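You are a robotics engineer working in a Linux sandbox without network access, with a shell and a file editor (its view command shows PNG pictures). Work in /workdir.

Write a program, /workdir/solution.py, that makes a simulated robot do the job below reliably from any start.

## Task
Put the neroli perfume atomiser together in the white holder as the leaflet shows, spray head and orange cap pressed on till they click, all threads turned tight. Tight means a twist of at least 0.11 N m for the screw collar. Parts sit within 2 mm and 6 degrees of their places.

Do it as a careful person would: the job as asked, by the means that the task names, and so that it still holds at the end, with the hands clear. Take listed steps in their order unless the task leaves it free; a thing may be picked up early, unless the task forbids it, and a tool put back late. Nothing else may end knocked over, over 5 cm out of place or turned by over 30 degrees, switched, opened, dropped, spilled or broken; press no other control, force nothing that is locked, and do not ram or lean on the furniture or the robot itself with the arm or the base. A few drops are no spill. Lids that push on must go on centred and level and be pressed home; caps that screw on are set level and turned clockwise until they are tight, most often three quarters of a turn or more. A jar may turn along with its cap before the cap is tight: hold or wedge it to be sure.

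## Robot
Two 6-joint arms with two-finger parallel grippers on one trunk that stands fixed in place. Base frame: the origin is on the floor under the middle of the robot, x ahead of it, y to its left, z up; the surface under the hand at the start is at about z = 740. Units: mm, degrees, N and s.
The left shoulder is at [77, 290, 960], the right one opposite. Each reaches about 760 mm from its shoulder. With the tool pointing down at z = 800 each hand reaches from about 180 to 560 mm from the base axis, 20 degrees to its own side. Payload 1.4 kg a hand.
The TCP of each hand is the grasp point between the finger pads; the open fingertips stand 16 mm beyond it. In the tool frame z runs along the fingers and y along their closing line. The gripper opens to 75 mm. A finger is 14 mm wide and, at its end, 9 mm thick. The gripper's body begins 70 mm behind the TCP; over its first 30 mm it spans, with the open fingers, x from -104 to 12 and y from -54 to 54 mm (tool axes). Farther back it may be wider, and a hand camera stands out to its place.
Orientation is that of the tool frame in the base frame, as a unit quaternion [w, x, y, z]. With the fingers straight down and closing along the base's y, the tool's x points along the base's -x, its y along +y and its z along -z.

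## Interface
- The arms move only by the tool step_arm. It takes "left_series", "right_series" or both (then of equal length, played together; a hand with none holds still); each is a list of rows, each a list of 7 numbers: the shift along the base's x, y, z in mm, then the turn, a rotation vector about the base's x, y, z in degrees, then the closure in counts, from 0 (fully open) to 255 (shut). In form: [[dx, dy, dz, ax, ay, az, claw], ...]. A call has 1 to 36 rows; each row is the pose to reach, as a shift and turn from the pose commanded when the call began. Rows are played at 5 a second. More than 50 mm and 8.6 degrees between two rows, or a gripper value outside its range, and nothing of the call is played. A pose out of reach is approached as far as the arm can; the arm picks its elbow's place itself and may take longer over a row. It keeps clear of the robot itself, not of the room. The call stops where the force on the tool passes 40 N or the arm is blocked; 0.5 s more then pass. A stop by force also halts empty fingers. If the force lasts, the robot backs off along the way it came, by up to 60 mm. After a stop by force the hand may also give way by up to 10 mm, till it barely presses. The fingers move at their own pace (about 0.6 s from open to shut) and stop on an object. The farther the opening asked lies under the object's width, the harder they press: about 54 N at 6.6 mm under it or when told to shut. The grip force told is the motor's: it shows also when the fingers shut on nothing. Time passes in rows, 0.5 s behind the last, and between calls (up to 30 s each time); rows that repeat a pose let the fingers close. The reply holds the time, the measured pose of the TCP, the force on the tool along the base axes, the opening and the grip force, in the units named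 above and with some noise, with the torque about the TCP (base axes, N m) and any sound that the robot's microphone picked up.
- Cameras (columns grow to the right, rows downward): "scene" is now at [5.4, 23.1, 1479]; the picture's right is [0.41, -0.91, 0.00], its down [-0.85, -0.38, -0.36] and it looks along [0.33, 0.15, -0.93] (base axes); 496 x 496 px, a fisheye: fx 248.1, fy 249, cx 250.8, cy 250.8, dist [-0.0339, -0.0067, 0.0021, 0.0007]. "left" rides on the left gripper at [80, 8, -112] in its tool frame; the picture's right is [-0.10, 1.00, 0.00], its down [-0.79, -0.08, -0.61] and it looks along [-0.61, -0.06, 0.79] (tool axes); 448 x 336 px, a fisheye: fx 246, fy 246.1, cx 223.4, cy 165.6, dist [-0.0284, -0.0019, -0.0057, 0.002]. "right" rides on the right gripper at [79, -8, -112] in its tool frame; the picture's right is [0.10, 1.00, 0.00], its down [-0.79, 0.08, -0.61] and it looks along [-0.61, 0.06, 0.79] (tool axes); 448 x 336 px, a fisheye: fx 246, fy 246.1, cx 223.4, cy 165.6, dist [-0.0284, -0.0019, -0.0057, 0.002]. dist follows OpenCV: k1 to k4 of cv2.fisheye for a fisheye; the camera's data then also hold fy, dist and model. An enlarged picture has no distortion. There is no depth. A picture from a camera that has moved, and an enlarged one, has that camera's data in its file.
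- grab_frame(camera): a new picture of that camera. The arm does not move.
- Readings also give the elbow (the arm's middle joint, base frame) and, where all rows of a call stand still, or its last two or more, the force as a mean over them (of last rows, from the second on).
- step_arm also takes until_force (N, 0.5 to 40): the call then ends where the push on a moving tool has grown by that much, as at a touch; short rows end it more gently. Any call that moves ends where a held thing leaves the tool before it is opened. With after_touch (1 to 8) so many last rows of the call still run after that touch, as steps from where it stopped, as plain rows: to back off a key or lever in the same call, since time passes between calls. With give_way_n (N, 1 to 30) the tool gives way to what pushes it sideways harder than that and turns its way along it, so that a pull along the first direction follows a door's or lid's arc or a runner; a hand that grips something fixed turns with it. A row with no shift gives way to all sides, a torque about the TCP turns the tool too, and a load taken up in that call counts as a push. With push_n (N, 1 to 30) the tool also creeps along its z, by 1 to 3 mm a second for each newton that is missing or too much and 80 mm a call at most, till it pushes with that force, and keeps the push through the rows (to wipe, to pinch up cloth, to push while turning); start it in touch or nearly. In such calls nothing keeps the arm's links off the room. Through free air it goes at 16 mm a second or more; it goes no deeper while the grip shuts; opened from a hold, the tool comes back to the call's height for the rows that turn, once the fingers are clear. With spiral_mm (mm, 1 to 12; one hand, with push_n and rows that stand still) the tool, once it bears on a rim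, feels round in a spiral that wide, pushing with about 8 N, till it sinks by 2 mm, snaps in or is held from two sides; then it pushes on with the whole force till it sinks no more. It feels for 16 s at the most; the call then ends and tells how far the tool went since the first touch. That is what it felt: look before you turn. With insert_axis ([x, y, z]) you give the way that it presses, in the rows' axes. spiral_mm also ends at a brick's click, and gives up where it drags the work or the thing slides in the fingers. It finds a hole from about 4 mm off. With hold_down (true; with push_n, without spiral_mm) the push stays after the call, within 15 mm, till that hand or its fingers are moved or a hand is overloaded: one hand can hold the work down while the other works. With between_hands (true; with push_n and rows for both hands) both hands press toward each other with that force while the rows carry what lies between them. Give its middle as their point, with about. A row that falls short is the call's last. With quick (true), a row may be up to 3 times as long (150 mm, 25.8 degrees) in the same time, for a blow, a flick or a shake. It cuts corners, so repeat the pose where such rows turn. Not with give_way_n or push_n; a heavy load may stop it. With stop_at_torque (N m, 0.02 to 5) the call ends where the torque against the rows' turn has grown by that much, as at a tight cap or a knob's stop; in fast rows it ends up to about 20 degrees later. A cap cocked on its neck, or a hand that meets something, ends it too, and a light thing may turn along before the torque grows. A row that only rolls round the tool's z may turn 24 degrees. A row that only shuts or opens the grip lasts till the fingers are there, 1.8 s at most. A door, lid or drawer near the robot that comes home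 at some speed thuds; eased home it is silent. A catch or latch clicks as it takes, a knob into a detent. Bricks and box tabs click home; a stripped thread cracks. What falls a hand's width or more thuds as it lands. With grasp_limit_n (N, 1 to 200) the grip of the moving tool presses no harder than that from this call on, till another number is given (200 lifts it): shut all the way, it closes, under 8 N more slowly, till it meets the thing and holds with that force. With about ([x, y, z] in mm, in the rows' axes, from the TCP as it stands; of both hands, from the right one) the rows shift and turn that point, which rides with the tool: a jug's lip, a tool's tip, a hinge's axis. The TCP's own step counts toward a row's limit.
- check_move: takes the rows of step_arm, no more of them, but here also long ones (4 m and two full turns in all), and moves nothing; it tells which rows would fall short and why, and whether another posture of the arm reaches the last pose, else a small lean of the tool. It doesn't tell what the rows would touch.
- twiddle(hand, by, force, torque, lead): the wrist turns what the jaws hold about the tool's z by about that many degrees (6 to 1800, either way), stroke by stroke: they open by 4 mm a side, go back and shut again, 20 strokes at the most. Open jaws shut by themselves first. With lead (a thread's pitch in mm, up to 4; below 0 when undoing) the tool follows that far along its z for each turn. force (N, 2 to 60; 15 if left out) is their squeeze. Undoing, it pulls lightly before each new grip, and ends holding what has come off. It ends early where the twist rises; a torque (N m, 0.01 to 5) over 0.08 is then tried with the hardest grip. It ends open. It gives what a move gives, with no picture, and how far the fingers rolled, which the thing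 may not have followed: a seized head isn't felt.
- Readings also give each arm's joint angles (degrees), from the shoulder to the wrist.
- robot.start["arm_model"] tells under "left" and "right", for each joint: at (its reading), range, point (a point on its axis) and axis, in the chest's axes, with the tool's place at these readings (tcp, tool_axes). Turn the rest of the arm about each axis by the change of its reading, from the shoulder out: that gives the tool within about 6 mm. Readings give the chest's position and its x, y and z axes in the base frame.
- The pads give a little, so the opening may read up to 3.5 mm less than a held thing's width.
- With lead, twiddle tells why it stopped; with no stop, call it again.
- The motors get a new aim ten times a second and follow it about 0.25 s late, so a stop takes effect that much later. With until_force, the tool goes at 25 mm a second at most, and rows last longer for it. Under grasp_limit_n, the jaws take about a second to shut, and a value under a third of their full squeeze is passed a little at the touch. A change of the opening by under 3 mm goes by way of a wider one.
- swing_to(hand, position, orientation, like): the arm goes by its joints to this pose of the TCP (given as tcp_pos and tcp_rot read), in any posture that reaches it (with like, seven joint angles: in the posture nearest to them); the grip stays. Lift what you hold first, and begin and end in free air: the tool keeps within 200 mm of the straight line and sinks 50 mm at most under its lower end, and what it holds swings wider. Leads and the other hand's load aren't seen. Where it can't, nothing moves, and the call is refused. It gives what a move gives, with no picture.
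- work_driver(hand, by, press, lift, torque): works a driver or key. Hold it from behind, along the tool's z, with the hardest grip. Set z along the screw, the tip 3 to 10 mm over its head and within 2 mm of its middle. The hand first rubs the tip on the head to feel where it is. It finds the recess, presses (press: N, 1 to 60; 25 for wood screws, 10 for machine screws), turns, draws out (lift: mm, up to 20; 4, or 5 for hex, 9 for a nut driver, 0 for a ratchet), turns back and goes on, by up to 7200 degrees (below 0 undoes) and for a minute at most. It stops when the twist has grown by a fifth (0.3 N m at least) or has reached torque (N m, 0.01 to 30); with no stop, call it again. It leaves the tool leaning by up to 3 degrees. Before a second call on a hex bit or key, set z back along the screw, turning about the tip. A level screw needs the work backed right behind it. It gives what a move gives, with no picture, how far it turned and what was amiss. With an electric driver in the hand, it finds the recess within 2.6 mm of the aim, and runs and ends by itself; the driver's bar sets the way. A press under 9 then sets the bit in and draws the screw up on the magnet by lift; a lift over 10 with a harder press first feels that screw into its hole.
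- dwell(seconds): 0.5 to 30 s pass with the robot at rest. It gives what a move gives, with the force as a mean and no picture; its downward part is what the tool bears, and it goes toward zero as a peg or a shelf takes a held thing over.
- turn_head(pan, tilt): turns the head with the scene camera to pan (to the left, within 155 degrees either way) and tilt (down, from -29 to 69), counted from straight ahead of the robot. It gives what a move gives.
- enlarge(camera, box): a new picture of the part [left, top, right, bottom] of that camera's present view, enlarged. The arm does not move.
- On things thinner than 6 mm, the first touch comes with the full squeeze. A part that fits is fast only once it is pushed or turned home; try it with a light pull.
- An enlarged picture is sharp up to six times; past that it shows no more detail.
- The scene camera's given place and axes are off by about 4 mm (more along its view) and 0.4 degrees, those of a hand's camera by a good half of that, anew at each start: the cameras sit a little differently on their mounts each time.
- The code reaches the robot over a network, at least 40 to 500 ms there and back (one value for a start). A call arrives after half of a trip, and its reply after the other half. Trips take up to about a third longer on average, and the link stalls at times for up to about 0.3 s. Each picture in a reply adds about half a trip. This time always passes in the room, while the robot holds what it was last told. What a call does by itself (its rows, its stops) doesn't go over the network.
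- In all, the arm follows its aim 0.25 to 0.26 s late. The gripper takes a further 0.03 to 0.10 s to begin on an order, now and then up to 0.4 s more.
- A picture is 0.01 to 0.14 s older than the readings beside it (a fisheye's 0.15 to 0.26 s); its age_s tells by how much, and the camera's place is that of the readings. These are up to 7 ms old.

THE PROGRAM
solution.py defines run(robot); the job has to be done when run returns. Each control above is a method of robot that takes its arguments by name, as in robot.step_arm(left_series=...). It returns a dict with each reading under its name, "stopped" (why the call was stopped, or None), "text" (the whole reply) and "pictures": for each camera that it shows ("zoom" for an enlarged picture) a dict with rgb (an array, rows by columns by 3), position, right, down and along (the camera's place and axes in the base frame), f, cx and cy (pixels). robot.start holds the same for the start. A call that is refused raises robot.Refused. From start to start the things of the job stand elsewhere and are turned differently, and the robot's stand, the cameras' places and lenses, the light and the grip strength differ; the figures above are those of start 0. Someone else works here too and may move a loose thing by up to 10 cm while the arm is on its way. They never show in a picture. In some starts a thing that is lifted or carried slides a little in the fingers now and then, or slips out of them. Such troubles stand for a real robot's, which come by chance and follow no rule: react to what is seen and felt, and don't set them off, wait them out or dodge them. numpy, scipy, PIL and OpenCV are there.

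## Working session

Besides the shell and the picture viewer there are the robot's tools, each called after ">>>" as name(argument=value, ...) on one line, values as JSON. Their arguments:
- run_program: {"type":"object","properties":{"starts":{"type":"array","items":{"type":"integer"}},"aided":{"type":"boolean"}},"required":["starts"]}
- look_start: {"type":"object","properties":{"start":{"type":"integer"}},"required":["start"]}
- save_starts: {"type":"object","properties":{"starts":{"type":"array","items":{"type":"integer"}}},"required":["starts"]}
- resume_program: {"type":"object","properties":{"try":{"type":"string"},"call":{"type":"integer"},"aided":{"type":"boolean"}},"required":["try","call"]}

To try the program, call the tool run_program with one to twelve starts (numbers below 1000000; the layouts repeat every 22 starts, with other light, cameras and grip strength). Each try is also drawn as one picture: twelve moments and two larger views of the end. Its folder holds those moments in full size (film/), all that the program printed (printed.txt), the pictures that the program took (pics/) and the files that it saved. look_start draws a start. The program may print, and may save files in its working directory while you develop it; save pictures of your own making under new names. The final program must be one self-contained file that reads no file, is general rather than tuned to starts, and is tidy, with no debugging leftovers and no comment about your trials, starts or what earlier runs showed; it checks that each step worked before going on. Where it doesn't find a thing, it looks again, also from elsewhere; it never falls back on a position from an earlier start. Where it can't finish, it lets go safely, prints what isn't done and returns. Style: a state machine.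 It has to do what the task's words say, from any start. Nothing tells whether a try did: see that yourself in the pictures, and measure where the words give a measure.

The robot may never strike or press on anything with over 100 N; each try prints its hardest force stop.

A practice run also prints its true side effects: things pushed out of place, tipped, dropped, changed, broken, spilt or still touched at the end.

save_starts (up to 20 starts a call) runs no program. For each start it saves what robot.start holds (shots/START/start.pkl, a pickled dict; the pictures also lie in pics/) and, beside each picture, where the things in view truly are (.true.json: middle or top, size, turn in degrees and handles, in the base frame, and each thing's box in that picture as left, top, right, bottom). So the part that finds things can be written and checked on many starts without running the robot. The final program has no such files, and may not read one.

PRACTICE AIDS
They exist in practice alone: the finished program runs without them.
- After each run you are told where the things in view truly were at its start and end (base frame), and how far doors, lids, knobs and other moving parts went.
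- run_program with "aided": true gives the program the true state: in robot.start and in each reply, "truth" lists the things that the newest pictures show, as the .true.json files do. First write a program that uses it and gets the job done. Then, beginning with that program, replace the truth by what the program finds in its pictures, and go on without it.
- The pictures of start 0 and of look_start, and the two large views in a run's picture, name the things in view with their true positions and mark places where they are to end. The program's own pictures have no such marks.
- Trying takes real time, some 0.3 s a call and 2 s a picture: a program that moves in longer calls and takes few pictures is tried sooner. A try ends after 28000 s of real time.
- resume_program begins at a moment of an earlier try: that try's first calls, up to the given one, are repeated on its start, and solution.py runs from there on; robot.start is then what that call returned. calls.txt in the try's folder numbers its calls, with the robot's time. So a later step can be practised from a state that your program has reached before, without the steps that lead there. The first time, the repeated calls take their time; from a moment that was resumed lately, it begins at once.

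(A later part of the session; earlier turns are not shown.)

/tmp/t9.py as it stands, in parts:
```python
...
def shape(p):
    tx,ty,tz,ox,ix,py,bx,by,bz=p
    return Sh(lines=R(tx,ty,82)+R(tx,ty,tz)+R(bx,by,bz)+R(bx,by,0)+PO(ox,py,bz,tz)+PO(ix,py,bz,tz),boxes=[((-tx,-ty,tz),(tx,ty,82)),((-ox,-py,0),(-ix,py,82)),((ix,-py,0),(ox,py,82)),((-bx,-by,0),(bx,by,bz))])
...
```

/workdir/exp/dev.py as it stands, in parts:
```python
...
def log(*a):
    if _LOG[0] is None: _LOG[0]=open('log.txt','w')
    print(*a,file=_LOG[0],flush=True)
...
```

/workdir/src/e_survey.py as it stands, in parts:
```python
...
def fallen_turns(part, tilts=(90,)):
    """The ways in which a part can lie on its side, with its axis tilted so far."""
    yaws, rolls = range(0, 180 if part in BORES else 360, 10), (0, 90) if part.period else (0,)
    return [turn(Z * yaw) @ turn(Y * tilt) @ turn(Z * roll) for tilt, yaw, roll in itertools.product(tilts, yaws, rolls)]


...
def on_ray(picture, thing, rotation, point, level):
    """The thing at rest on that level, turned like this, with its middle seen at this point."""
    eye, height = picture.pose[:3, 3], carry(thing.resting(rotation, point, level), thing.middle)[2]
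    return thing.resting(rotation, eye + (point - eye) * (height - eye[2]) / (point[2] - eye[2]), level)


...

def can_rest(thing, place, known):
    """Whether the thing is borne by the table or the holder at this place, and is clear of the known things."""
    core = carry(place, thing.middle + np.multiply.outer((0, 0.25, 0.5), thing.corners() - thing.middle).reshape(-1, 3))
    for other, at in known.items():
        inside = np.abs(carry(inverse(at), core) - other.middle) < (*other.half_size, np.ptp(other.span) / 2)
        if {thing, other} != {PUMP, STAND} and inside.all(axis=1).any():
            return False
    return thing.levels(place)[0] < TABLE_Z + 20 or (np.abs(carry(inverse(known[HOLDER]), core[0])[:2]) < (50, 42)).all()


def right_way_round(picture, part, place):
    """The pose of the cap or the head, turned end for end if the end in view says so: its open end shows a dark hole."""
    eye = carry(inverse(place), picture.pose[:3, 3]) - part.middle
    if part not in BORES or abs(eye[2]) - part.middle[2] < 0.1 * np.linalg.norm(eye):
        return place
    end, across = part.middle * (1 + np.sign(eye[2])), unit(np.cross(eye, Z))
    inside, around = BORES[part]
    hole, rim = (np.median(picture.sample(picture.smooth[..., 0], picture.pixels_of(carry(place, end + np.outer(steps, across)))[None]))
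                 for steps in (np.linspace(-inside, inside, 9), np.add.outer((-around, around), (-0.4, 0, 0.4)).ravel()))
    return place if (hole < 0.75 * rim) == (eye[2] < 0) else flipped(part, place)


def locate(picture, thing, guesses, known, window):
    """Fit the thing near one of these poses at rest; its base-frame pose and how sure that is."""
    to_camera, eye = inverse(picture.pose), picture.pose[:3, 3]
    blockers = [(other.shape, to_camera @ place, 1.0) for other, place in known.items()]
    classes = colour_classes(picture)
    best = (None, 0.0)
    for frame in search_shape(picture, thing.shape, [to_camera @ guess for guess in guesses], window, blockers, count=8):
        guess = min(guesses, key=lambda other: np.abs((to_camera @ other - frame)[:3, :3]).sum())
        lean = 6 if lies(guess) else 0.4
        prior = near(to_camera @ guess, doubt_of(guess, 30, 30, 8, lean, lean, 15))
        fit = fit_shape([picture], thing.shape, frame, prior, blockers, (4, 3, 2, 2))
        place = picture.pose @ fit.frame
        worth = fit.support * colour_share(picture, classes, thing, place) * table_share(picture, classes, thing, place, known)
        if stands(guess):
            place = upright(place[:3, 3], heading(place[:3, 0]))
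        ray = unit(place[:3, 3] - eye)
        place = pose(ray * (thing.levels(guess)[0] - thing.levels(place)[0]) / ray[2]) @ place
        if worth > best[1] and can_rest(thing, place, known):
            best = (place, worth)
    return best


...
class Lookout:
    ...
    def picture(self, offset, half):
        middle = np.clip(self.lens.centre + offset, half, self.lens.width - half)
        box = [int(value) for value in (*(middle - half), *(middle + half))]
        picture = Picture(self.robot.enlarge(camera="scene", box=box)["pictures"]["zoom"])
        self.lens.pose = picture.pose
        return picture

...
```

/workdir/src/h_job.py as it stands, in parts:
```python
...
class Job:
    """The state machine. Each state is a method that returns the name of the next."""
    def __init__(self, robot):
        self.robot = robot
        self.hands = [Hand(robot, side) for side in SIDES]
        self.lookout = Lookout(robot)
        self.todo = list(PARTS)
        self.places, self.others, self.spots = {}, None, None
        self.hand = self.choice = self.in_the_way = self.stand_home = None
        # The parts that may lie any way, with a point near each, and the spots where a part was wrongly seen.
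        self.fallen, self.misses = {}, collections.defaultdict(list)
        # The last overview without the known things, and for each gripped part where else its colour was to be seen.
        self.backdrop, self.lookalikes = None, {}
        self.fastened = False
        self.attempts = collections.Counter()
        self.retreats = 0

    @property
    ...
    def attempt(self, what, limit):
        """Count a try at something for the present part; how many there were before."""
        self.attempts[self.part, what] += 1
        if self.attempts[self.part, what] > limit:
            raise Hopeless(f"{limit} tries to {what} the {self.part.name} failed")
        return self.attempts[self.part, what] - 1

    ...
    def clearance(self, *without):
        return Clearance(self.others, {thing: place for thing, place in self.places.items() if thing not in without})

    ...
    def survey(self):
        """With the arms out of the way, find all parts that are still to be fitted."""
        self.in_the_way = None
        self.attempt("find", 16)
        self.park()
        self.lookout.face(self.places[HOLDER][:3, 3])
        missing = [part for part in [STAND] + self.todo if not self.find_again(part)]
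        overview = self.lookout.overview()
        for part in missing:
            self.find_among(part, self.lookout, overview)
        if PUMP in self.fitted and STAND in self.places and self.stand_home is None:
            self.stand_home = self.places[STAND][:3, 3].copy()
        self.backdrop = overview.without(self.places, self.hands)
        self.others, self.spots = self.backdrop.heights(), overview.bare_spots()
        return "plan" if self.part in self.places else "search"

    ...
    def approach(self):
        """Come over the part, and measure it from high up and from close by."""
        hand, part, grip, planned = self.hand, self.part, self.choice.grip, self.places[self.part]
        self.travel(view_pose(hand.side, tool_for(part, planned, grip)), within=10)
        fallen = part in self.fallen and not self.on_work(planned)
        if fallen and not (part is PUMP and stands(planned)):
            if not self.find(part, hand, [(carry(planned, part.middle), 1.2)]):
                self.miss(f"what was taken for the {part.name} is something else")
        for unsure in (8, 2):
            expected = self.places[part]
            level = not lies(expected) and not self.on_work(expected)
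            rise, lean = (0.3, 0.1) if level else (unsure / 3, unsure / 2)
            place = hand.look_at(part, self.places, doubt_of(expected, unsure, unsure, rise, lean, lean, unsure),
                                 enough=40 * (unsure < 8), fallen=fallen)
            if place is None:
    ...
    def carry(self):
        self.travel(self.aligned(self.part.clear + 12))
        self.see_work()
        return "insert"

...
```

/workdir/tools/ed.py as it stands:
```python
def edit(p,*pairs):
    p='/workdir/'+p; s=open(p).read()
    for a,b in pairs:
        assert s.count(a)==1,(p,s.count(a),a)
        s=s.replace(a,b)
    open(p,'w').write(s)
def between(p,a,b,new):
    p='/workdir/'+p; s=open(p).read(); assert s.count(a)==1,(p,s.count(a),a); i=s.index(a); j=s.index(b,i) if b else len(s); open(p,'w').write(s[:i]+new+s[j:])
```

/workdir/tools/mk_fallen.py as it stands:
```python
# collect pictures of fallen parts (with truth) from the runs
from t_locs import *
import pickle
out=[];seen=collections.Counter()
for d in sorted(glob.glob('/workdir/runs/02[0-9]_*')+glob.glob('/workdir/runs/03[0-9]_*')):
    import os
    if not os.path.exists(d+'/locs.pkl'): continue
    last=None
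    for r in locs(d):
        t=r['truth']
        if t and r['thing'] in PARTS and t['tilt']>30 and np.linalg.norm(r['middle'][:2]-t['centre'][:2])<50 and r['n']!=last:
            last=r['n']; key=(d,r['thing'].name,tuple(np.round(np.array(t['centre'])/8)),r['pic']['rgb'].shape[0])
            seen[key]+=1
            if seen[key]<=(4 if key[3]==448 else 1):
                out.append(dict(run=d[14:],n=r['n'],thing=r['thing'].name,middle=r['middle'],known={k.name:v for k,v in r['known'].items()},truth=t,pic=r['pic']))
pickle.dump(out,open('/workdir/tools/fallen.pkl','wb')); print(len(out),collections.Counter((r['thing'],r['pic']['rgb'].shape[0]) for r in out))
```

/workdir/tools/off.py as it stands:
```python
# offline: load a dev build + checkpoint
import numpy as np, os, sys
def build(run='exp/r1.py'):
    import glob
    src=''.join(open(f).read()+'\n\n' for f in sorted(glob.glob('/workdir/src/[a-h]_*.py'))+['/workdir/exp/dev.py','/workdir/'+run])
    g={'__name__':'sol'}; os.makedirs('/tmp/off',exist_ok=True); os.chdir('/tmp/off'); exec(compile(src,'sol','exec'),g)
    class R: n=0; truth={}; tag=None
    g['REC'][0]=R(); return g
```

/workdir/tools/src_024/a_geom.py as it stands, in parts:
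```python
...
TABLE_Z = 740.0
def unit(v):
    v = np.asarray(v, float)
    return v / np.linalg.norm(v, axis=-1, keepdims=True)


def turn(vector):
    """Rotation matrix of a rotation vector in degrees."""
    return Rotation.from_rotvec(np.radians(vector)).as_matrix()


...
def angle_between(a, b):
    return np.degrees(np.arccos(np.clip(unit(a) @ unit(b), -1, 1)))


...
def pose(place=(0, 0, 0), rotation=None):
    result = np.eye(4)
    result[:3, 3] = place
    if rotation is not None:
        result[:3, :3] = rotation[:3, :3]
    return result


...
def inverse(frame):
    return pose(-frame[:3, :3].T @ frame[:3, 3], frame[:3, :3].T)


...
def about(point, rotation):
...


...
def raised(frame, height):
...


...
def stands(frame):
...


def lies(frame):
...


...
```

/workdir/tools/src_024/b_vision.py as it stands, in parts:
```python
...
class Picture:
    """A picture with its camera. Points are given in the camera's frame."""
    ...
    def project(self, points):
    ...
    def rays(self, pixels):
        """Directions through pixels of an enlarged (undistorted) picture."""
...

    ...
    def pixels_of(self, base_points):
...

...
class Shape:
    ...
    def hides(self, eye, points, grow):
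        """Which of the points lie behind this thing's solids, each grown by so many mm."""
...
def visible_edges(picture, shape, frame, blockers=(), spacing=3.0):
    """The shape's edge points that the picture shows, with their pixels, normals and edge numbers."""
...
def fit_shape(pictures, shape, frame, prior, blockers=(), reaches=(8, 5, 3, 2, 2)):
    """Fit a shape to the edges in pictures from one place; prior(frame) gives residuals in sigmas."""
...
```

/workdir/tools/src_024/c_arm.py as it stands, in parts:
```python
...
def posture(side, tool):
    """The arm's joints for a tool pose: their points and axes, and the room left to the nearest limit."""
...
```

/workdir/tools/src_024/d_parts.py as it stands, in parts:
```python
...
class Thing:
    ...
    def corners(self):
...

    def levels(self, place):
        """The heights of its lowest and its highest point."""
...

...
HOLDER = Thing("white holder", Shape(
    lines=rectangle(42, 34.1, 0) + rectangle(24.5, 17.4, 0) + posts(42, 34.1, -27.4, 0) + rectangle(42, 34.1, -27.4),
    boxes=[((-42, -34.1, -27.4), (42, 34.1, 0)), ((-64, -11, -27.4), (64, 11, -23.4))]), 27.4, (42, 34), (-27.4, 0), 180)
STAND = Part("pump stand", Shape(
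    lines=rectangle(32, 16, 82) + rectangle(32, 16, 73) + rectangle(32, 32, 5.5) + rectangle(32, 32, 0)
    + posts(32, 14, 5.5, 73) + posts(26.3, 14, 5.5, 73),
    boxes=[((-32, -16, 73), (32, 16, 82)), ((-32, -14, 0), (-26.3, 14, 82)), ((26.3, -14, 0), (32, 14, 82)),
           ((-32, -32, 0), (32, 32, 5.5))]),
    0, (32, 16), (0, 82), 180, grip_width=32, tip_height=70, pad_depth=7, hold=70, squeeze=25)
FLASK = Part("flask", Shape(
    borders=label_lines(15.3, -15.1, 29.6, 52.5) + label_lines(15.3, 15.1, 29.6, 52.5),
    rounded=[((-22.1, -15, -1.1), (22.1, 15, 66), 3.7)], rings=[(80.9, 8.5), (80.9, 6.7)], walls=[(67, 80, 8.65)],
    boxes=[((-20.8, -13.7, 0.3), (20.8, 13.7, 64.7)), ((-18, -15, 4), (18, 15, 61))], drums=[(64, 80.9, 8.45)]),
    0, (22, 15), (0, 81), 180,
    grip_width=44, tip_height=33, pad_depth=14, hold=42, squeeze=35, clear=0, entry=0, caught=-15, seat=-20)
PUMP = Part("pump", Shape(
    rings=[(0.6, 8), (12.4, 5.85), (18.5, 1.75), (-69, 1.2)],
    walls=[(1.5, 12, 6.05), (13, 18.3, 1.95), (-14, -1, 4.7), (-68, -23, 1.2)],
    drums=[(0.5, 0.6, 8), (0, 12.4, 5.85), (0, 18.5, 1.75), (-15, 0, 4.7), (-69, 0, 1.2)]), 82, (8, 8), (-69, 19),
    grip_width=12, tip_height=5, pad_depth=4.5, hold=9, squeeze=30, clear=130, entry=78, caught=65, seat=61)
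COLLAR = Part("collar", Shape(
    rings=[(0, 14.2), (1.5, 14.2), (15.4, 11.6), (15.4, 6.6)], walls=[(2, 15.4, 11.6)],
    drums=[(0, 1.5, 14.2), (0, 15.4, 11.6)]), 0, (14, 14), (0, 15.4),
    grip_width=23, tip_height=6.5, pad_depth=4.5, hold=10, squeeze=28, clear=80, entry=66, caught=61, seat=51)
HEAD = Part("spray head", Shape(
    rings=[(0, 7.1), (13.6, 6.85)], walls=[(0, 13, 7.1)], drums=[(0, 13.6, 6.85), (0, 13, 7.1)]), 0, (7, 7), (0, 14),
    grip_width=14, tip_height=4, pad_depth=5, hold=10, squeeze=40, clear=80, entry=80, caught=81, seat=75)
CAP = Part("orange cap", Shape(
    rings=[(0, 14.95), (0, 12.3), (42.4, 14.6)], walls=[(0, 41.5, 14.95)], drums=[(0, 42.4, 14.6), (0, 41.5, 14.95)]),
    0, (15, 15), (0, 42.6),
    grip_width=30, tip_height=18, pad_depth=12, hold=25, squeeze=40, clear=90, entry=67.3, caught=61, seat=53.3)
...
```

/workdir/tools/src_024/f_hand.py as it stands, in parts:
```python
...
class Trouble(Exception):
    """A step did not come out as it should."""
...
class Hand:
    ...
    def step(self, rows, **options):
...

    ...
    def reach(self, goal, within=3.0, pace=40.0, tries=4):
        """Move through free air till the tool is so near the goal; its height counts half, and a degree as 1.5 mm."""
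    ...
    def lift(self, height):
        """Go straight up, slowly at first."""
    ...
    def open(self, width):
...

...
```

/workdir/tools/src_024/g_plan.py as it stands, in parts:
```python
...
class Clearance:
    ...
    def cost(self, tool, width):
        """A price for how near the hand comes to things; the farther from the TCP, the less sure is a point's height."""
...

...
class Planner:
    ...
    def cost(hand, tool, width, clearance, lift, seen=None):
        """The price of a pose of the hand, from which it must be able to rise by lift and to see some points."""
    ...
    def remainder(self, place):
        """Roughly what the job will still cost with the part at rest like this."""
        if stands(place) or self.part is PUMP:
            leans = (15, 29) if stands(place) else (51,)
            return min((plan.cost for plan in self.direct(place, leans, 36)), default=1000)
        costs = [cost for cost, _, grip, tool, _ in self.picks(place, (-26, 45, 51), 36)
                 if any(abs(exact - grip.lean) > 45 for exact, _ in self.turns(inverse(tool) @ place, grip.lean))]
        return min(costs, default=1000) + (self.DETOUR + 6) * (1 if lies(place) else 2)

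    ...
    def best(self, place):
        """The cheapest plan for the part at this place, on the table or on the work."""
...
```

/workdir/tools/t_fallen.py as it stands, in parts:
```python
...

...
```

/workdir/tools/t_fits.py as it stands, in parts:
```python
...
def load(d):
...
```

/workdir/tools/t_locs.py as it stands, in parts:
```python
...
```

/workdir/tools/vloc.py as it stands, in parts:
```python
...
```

View /tmp/a.png

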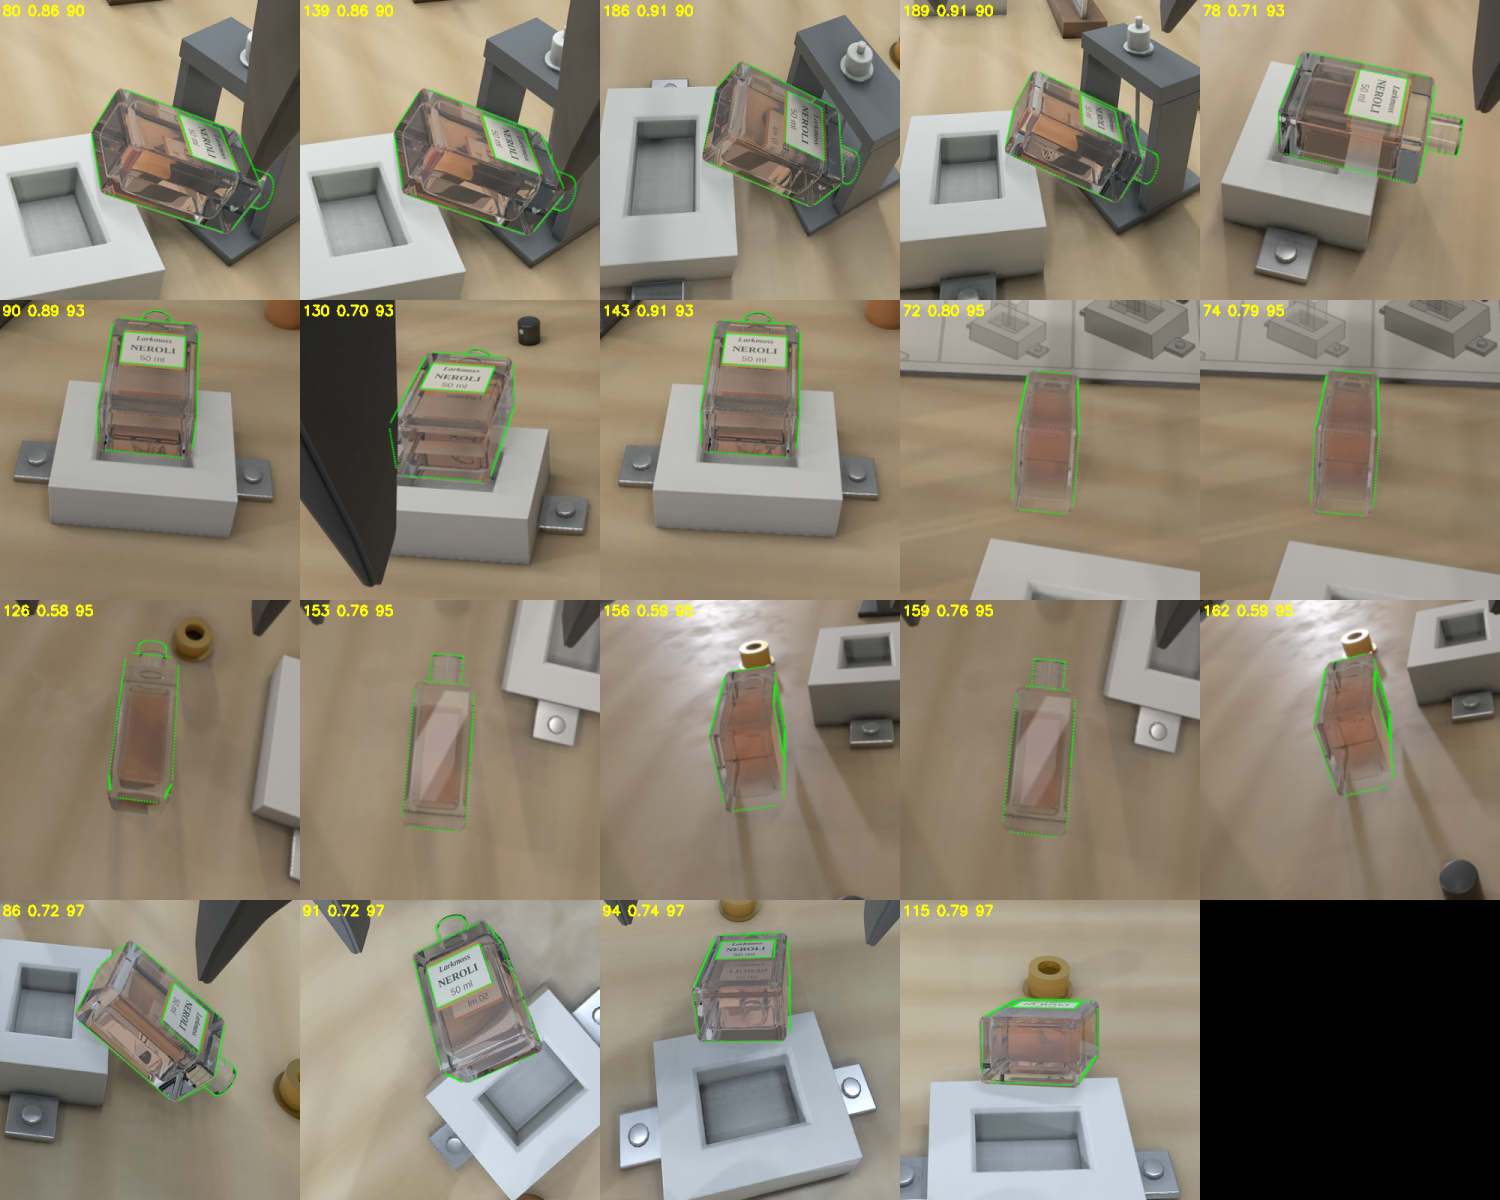

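```bash
cd /workdir; cat > /tmp/t4.py <<'E'
from vloc import *
import pickle,time,sys
R=[r for r in pickle.load(open('/workdir/tools/fallen.pkl','rb')) if r['thing']=='flask' and r['pic']['rgb'].shape[0]==448]
TP=pickle.load(open('/tmp/tp.pkl','rb'))
def search(picture, shape, frames, window, blockers, blur, power):
    found = []
    field = picture.field(blur)
    for frame in frames:
        points, pixels, normals, _ = visible_edges(picture, shape, frame, blockers, spacing=2.0)
        if len(points) < 8: continue
        middle = carry(frame, points.mean(axis=0))
        span = int(window * picture.focal[0] / np.linalg.norm(middle)) + 1
        cells = np.round(pixels).astype(int)
        low, high = cells.min(axis=0), cells.max(axis=0) + 1
        template = np.zeros((*(high - low)[::-1], 2), np.float32)
        template[cells[:, 1] - low[1], cells[:, 0] - low[0]] = np.c_[normals[:, 0] ** 2 - normals[:, 1] ** 2, 2 * normals[:, 0] * normals[:, 1]]
        padded = cv2.copyMakeBorder(field, span, span, span, span, cv2.BORDER_CONSTANT)
        score = cv2.matchTemplate(padded[low[1]:high[1] + 2 * span, low[0]:high[0] + 2 * span], template, cv2.TM_CCORR)
        score /= len(points)**power
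        peaks = np.argwhere(score == maximum_filter(score, 9))
        for row, column in peaks[np.argsort(-score[peaks[:, 0], peaks[:, 1]])[:3]]:
            ray = picture.rays(picture.project(middle) + (column - span, row - span))
            found.append((score[row, column], pose(ray * np.linalg.norm(middle) - middle) @ frame))
    found.sort(key=lambda entry: -entry[0])
    return [frame for _, frame in found]
V=[(1.5,1,True),(1.5,.5,True),(3,1,True),(3,.5,True),(3,.5,False),(5,.5,True)]
part=int(sys.argv[1])
for r,tp in list(zip(R,TP))[part::2]:
    P=Picture(r['pic']); known={T[k]:v for k,v in r['known'].items()}; s=r['run'][-2:]
    tc=inverse(P.pose); bl=[(o.shape,tc@p,1.0) for o,p in known.items()]
    rots,level={'93':(fallen_turns(FLASK),known[HOLDER][2,3]),'95':(fallen_turns(FLASK),TABLE_Z)}.get(s,(fallen_turns(FLASK,(62,76,104,118)),TABLE_Z))
    G=[tc@on_ray(P,FLASK,q,r['middle'],level) for q in rots]
    C=FLASK.corners(); pt=P.pixels_of(carry(tp,C)); pt2=pt[[2,3,0,1,6,7,4,5]]
    out=[]
    for blur,power,b in V:
        F=search(P,FLASK.shape,G,34,bl if b else [],blur,power)
        e=[min(np.linalg.norm(P.project(carry(f,C))-q,axis=1).mean() for q in (pt,pt2)) for f in F]
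        ok=[i for i,x in enumerate(e) if x<16]
        out.append((ok[0],round(e[ok[0]])) if ok else None)
    print(s,r['n'],out,flush=True)
E
(tools/py /tmp/t4.py 0 > /tmp/o1 &  tools/py /tmp/t4.py 1 > /tmp/o2; wait); cat /tmp/o1 /tmp/o2 | sort
```

```text
90 139 [(0, 11), (0, 11), (0, 11), (0, 11), (0, 11), (0, 10)]
90 186 [(0, 7), (0, 7), (0, 7), (0, 7), (0, 7), (0, 7)]
90 189 [(1, 9), (1, 9), (0, 9), (1, 9), (0, 9), (0, 9)]
90 80 [(0, 12), (0, 12), (0, 12), (0, 12), (0, 11), (0, 11)]
93 130 [(1, 15), (0, 15), (1, 16), (1, 16), (1, 16), (5, 16)]
93 143 [(3, 16), (3, 16), (7, 16), (6, 16), (6, 16), (8, 16)]
93 78 [(0, 9), (0, 9), (0, 9), (0, 9), (0, 9), (0, 9)]
93 90 [(9, 16), (9, 16), (9, 16), (9, 16), (9, 16), (9, 16)]
95 126 [(5, 5), (5, 5), (5, 5), (5, 5), (5, 5), (4, 6)]
95 153 [(4, 9), (1, 9), (4, 9), (1, 9), (1, 9), (1, 9)]
95 156 [(0, 13), (1, 13), (0, 13), (1, 13), (1, 13), (0, 13)]
95 159 [(6, 9), (4, 9), (5, 9), (4, 9), (4, 9), (4, 9)]
95 162 [(0, 12), (0, 12), (0, 12), (0, 12), (0, 12), (0, 14)]
95 72 [(0, 3), (0, 3), (0, 3), (0, 3), (0, 3), (4, 3)]
95 74 [(0, 2), (0, 2), (0, 2), (0, 2), (0, 2), (3, 2)]
97 115 [None, None, None, None, None, None]
97 86 [(0, 11), (0, 11), (0, 11), (0, 11), (0, 11), (0, 11)]
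97 91 [(1, 12), (0, 12), (0, 11), (0, 11), (0, 11), (0, 11)]
97 94 [None, None, None, None, None, None]
```

```bash
cd /workdir; tools/py - <<'E'
from ed import *
between('src/e_survey.py','def can_rest(thing','def right_way_round','''def can_rest(thing, place, known):
    """Whether the thing is borne by the table or the holder at this place, and is clear of the known things."""
    middle = carry(place, thing.middle)
    core = (middle + carry(place, thing.corners())) / 2
    for other, at in known.items():
        if {thing, other} != {PUMP, STAND} and other.shape.hides(carry(inverse(at), middle), carry(inverse(at), core), 0).any():
            return False
    return thing.levels(place)[0] < TABLE_Z + 20 or (np.abs(carry(inverse(known[HOLDER]), middle)[:2]) < (50, 42)).all()


''')
edit('src/e_survey.py',("""        fit = fit_shape([picture], thing.shape, frame, prior, blockers, (4, 3, 2, 2))
""","""        length = np.ptp(thing.span) * picture.focal[0] / np.linalg.norm(frame[:3, 3])
        reaches = [reach for reach in (14, 9, 6) if lies(guess) and reach < length / 16] + [4, 3, 2, 2]
        fit = fit_shape([picture], thing.shape, frame, prior, blockers, reaches)
"""))
E
tools/py tools/t_fallen.py | sed 's/array//'
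```

```text
024_start88 347 spray head 496 0.72 (([-4.8,  7. ,  0. ]), 0, 0) 90 0.3s
024_start88 350 spray head 448 0.67 (([-4.3, -0.8,  0.3]), 88, 126) 90 0.4s
024_start88 353 spray head 448 0.76 (([-6.7,  2.8,  0.3]), 93, -58) 90 0.4s
024_start88 356 spray head 448 0.68 (([-5.1, -0.1,  0.1]), 89, 122) 90 0.4s
024_start88 359 spray head 448 0.74 (([-7.7,  4.3,  0.3]), 93, -58) 90 0.4s
024_start90 80 flask 448 0.51 (([-0.2, -7.5,  2. ]), 118, -5) 113 8.7s
024_start90 139 flask 448 0.74 (([ 0. , -6.2, -0.3]), 114, -13) 113 9.4s
024_start90 186 flask 448 0.77 (([ 0.9, -5.1,  0. ]), 114, -14) 113 7.2s
024_start90 189 flask 448 0.72 (([ 2.7, -3.8, -1.1]), 114, -13) 113 8.2s
024_start93 72 flask 496 0.59 (([ 6.6, -5.5,  0. ]), 91, -46) 90 6.9s
024_start93 78 flask 448 0.44 (([ 5.9, -6.2,  0.3]), 91, -46) 90 11.6s
024_start93 90 flask 448 0.52 (([ 27.7, -28.6, -27.2]), 89, 133) 90 11.7s
024_start93 130 flask 448 0.58 (([ 33.1, -20.8, -27.5]), 90, -48) 90 12.1s
024_start93 143 flask 448 0.44 (([ 24.3, -26.6, -26.6]), 89, -45) 90 13.2s
024_start95 69 flask 496 0.57 (([5.2, 2.7, 1. ]), 91, -39) 90 5.3s
024_start95 72 flask 448 0.74 (([2.3, 3.8, 0.5]), 91, -39) 90 10.5s
024_start95 74 flask 448 0.74 (([3.1, 3.1, 0.5]), 91, -39) 90 9.5s
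024_start95 114 flask 496 0.66 (([3.1, 1.1, 0.3]), 90, 58) 90 1.6s
024_start95 126 flask 448 0.65 (([2.8, 2.7, 1. ]), 89, 58) 90 8.3s
024_start95 149 flask 496 0.67 (([4.2, 0.3, 0.1]), 90, 54) 90 5.6s
024_start95 153 flask 448 0.61 (([0.7, 0.7, 2.9]), 94, 54) 90 11.5s
024_start95 156 flask 448 0.54 (([3.8, 3.2, 0.3]), 90, 54) 90 3.5s
024_start95 159 flask 448 0.65 (([0.4, 0.5, 2.7]), 93, 54) 90 8.3s
024_start95 162 flask 448 0.52 (([6.2, 6.5, 1.5]), 92, 56) 90 2.4s
024_start97 80 flask 496 0.46 (([-5.5,  0.7,  6.4]), 122, -58) 120 4.2s
024_start97 86 flask 448 0.66 (([-7.3, -8.6,  7. ]), 121, -64) 120 8.6s
024_start97 91 flask 448 0.33 (([-3.9, -5.9,  6.1]), 120, -65) 120 8.6s
024_start97 94 flask 448 0.42 (([-9.8, 14.4, 11.5]), 0, 35) 120 7.5s
024_start97 115 flask 448 0.40 (([-23.5,  37.4,  13.6]), 90, -49) 120 9.5s
```

```bash
cd /workdir; tools/py - <<'E'
from ed import *
edit('src/e_survey.py',("""        ray = unit(place[:3, 3] - eye)
        place = pose(ray * (thing.levels(guess)[0] - thing.levels(place)[0]) / ray[2]) @ place
        if worth > best[1] and can_rest(thing, place, known):
""","""        ray, afloat = unit(place[:3, 3] - eye), thing.levels(place)[0] - thing.levels(guess)[0]
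        place = pose(-afloat * ray / ray[2]) @ place
        if worth > best[1] and (stands(guess) or abs(afloat) < 16) and can_rest(thing, place, known):
"""))
E
tools/py tools/t_fallen.py | sed 's/array//' | awk '{print $1,$2,$4,$5,$6,$7,$8,$9,$10,$11,$12,$13}' | tail -24; cat tools/t_survey.py
```

```text
024_start90 80 448 0.51 (([-0.2, -7.5, 2. ]), 118, -5) 113 13.6s
024_start90 139 448 0.74 (([ 0. , -6.2, -0.3]), 114, -13) 113
024_start90 186 448 0.77 (([ 0.9, -5.1, 0. ]), 114, -14) 113
024_start90 189 448 0.72 (([ 2.7, -3.8, -1.1]), 114, -13) 113 8.5s
024_start93 72 496 0.59 (([ 6.6, -5.5, 0. ]), 91, -46) 90
024_start93 78 448 0.44 (([ 5.9, -6.2, 0.3]), 91, -46) 90 12.4s
024_start93 90 448 0.41 (([-1.9, 5.9, 12.2]), 97, 138) 90 12.6s 
024_start93 130 448 0.55 (([ 34.8, -21.8, -26.9]), 89, -44) 90 11.7s
024_start93 143 448 0.44 (([ 24.3, -26.6, -26.6]), 89, -45) 90 11.8s
024_start95 69 496 0.57 (([5.2, 2.7, 1. ]), 91, -39) 90 6.0s
024_start95 72 448 0.74 (([2.3, 3.8, 0.5]), 91, -39) 90 8.8s 
024_start95 74 448 0.74 (([3.1, 3.1, 0.5]), 91, -39) 90 7.6s 
024_start95 114 496 0.66 (([3.1, 1.1, 0.3]), 90, 58) 90 1.4s 
024_start95 126 448 0.65 (([2.8, 2.7, 1. ]), 89, 58) 90 7.2s
024_start95 149 496 0.67 (([4.2, 0.3, 0.1]), 90, 54) 90 4.4s 
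024_start95 153 448 0.61 (([0.7, 0.7, 2.9]), 94, 54) 90 7.9s 
024_start95 156 448 0.54 (([3.8, 3.2, 0.3]), 90, 54) 90 2.3s 
024_start95 159 448 0.65 (([0.4, 0.5, 2.7]), 93, 54) 90 8.5s 
024_start95 162 448 0.52 (([6.2, 6.5, 1.5]), 92, 56) 90 2.5s 
024_start97 80 496 0.46 (([-5.5, 0.7, 6.4]), 122, -58) 120 6.4s 
024_start97 86 448 0.66 (([-7.3, -8.6, 7. ]), 121, -64) 120 8.4s
024_start97 91 448 0.33 (([-3.9, -5.9, 6.1]), 120, -65) 120 7.8s 
024_start97 94 448 0.42 (([-9.8, 14.4, 11.5]), 0, 35) 120 6.8s 
024_start97 115 448 0.40 (([-23.5, 37.4, 13.6]), 90, -49) 120 8.0s 
import off,sys; from mock import *
import numpy as np, time
g=off.build(); globals().update({k:g[k] for k in 'FLASK PUMP COLLAR HEAD CAP STAND HOLDER'.split()})
N={g[k]:k for k in NAMES}
g['log']=lambda *a:None; g['locate']=g['_locate']
def job_for(M):
    J=g['Job'].__new__(g['Job']); import collections
    J.hands=M.hands; J.lookout=M; J.todo=list(g['PARTS']); J.places={HOLDER:M.holder}; J.others=None; J.in_the_way=J.hand=J.stand_home=None
    J.fallen={}; J.misses=collections.defaultdict(list); J.lookalikes={}; J.attempts=collections.Counter(); M.face=lambda p:None
    return J
if __name__=='__main__':
  gain=eval(sys.argv[1]) if len(sys.argv)>1 else 1; fallen=len(sys.argv)>2
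  lp=g['locate_part']
  for n in starts():
    M=Mock(g,n,gain); J=job_for(M); out=[]
    if fallen: J.fallen={p:M.holder[:3,3] for p in g['PARTS']}
    def spy(pic,part,mid,known,f):
        pl,w=lp(pic,part,mid,known,f); e=None if pl is None else np.linalg.norm((pl-M.true(N[part]))[:2,3])
        out.append(f'{N[part][:2]}:{w:.2f}'+('' if e is not None and e<16 and g['stands'](pl) else f'(X{e and round(e)},t{0 if pl is None else round(g["tilt_of"](pl))})')); return pl,w
    g['locate_part']=spy; t=time.time()
    J.survey()
    bad=[N[p] for p in N if p not in J.places or np.linalg.norm((J.places[p]-M.true(N[p]))[:2,3])>16 or not g['stands'](J.places[p])]
    print(n,' '.join(out),'BAD' if bad else '',bad or '',f'{time.time()-t:.0f}s',flush=True)
```

```bash
cd /workdir; sed -i "s/g\['log'\]=lambda \*a:None; g\['locate'\]=g\['_locate'\]/g['log']=lambda *a:None; g['locate_part']=g['_locate_part']/; s/def spy(pic,part,mid,known,f):/def spy(pic,part,mid,known,f,e=None):/; s/pl,w=lp(pic,part,mid,known,f);/pl,w=lp(pic,part,mid,known,f,e);/" tools/t_survey.py; (tools/py tools/t_survey.py > /tmp/o1 2>&1 & tools/py tools/t_survey.py 1 f > /tmp/o2 2>&1; wait); cat /tmp/o1; cat /tmp/o2
```

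```text
34 ST:0.91 FL:0.23(X340,t0) FL:0.68 PU:0.87 CO:0.85 HE:0.95 CA:0.92   4s
44 ST:0.95 FL:0.69 PU:0.87 CO:0.83 HE:0.95 CA:0.90   4s
46 ST:0.86 FL:0.67 PU:0.83 CO:0.88 HE:0.41(X273,t0) HE:0.94 CA:0.85   4s
47 ST:0.90 FL:0.71 PU:0.88 CO:0.86 HE:0.99 CA:0.94   4s
50 ST:0.92 FL:0.15(X232,t0) FL:0.82 PU:0.87 CO:0.91 HE:0.92 CA:0.93   4s
54 ST:0.92 FL:0.62 FL:0.23(X291,t0) FL:0.13(X400,t0) FL:0.04(X262,t0) PU:0.73 CO:0.11(X303,t0) CO:0.28(X301,t0) CO:0.25(X362,t0) CO:0.95 HE:0.23(X301,t0) HE:0.95 CA:0.91   8s
57 ST:0.88 FL:0.75 PU:0.93 CO:0.87 HE:0.28(X325,t0) HE:0.90 CA:0.93   8s
58 ST:0.82 FL:0.27(X247,t0) FL:0.23(X222,t0) FL:0.72 PU:0.92 CO:0.80 HE:0.90 CA:0.95   9s
59 ST:0.90 FL:0.76 PU:0.84 CO:0.85 HE:0.95 CA:0.90   6s
60 ST:0.92 FL:0.21(X369,t0) FL:0.23(X277,t0) FL:0.60 FL:0.26(X90,t0) FL:0.03(X410,t0) PU:0.84 CO:0.87 HE:0.98 CA:0.59 CA:0.28(X355,t0)   9s
61 ST:0.96 FL:0.65 FL:0.22(X436,t0) FL:0.09(X101,t0) PU:0.83 CO:0.85 HE:0.97 CA:0.96   6s
63 ST:0.94 FL:0.73 PU:0.88 CO:0.80 HE:0.94(X16,t0) CA:0.93 BAD ['HEAD'] 4s
34 ST:0.91 FL:0.22(X358,t0) FL:0.24(X268,t0) FL:0.69 PU:0.87 CO:0.85 HE:0.95 CA:0.93   6s
44 ST:0.95 FL:0.69 PU:0.87 CO:0.83 HE:0.95 CA:0.89   5s
46 ST:0.86 FL:0.67 PU:0.83 CO:0.88 HE:0.55(X265,t88) HE:0.94 CA:0.82   5s
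47 ST:0.90 FL:0.72 PU:0.88 CO:0.86 HE:0.99 CA:0.94   8s
50 ST:0.92 FL:0.27(X293,t92) FL:0.82 PU:0.87 CO:0.91 HE:0.92 CA:0.94   12s
54 ST:0.92 FL:0.62 FL:0.32(X275,t91) FL:0.13(X369,t91) FL:0.03(X264,t0) PU:0.73 CO:0.13(X300,t180) CO:0.37(X294,t90) CO:0.38(X355,t91) CO:0.95 HE:0.42(X302,t84) HE:0.95 CA:0.90   19s
57 ST:0.88 FL:0.76 PU:0.93 CO:0.87 HE:0.28(X331,t95) HE:0.90 CA:0.94   6s
58 ST:0.82 FL:0.25(X289,t90) FL:0.22(X301,t0) FL:0.72 PU:0.92 CO:0.80 HE:0.90 CA:0.95   9s
59 ST:0.90 FL:0.77 PU:0.84 CO:0.85 HE:0.95 CA:0.90   6s
60 ST:0.92 FL:0.22(X377,t0) FL:0.57 FL:0.26(X90,t0) FL:0.04(X407,t0) FL:0.00(XNone,t0) PU:0.84 CO:0.87 HE:0.98 CA:0.64(X15,t86) CA:0.37(X362,t90) BAD ['CAP'] 21s
61 ST:0.96 FL:0.63 FL:0.33(X410,t90) FL:0.10(X71,t94) PU:0.83 CO:0.85 HE:0.97 CA:0.94   10s
63 ST:0.94 FL:0.74 PU:0.88 CO:0.80 HE:0.94(X16,t0) CA:0.94 BAD ['HEAD'] 8s
```

```bash
cd /workdir; tools/py - <<'E'
from ed import *
edit('src/g_plan.py',("(self.DETOUR + 6) * (1 if lies(place) else 2)","(self.DETOUR + 13) * (1 if lies(place) else 2)"))
edit('src/h_job.py',("""        if fallen and not (part is PUMP and stands(planned)):
""","""        self.second_looks += 1
        if fallen and self.second_looks <= 3 and not (part is PUMP and stands(planned)):
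"""),("""        self.in_the_way = None
        self.attempt("find", 16)
""","""        self.in_the_way, self.second_looks = None, 0
        self.attempt("find", 16)
"""),("        self.retreats = 0\n","        self.second_looks = self.retreats = 0\n"))
E
sed -n '1,/^JOB=/p' exp/r1.py > exp/r4.py; cat >> exp/r4.py <<'E'

# practice only: tip the part over and let it go just after it was lifted, to exercise the recovery of lying parts
import random,re
_rng=random.Random(os.getcwd()); _start=int(re.findall(r'start(\d+)',os.getcwd())[-1]) if 'start' in os.getcwd() else random.randrange(100)
_DROPS=[[FLASK,CAP],[FLASK,HEAD,CAP],[FLASK,COLLAR],[FLASK,PUMP,CAP],[FLASK,HEAD]][_start%5]
_LAST=_DROPS[-1]
_carry=Job.carry
def _dropping_carry(self):
    hand=self.hand; part=self.part
    if part not in _DROPS: return _carry(self)
    _DROPS.remove(part); hand.lift(30); clear=self.clearance(part); best=None
    for k in range(200):
        ang={FLASK:45,CAP:52,HEAD:65,COLLAR:72,PUMP:30}[part]
        tool=pose(turn(Z*_rng.uniform(0,360))@X*(55 if part is PUMP else 10))@about(hand.tool[:3,3],turn(turn(Z*_rng.uniform(0,360))@X*ang))@hand.tool
        c=clear.cost(tool,75)+100*(posture(hand.side,tool)[2]<12)+3*max(0,angle_between(tool[:3,2],-Z)-52)
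        if best is None or c<best[0]: best=(c,tool)
        if c<1: break
    start=hand.tool; hand.reach(best[1],within=8,pace=15,tries=1)
    log('DROP',part.name,hand.tool[:3,3],best[0]); print('DROP',part.name)
    hand.step([[0]*6+[0]]*6); held=hand.held; hand.held=None; hand.claw=0.; hand.reach(raised(start,15),within=8,pace=15,tries=1)
    hand.claw=255.; hand.step([[0]*6+[255]]*4); hand.held=held
    raise Trouble(f"the {part.name} slipped in the fingers")
Job.carry=_dropping_carry
_survey=Job.survey
def _short_survey(self):
    return "finish" if _LAST not in self.todo else _survey(self)
Job.survey=_short_survey
E
tools/dev.sh exp/r4.py; tools/py -c "import solution"
```

```text
(no output)
```

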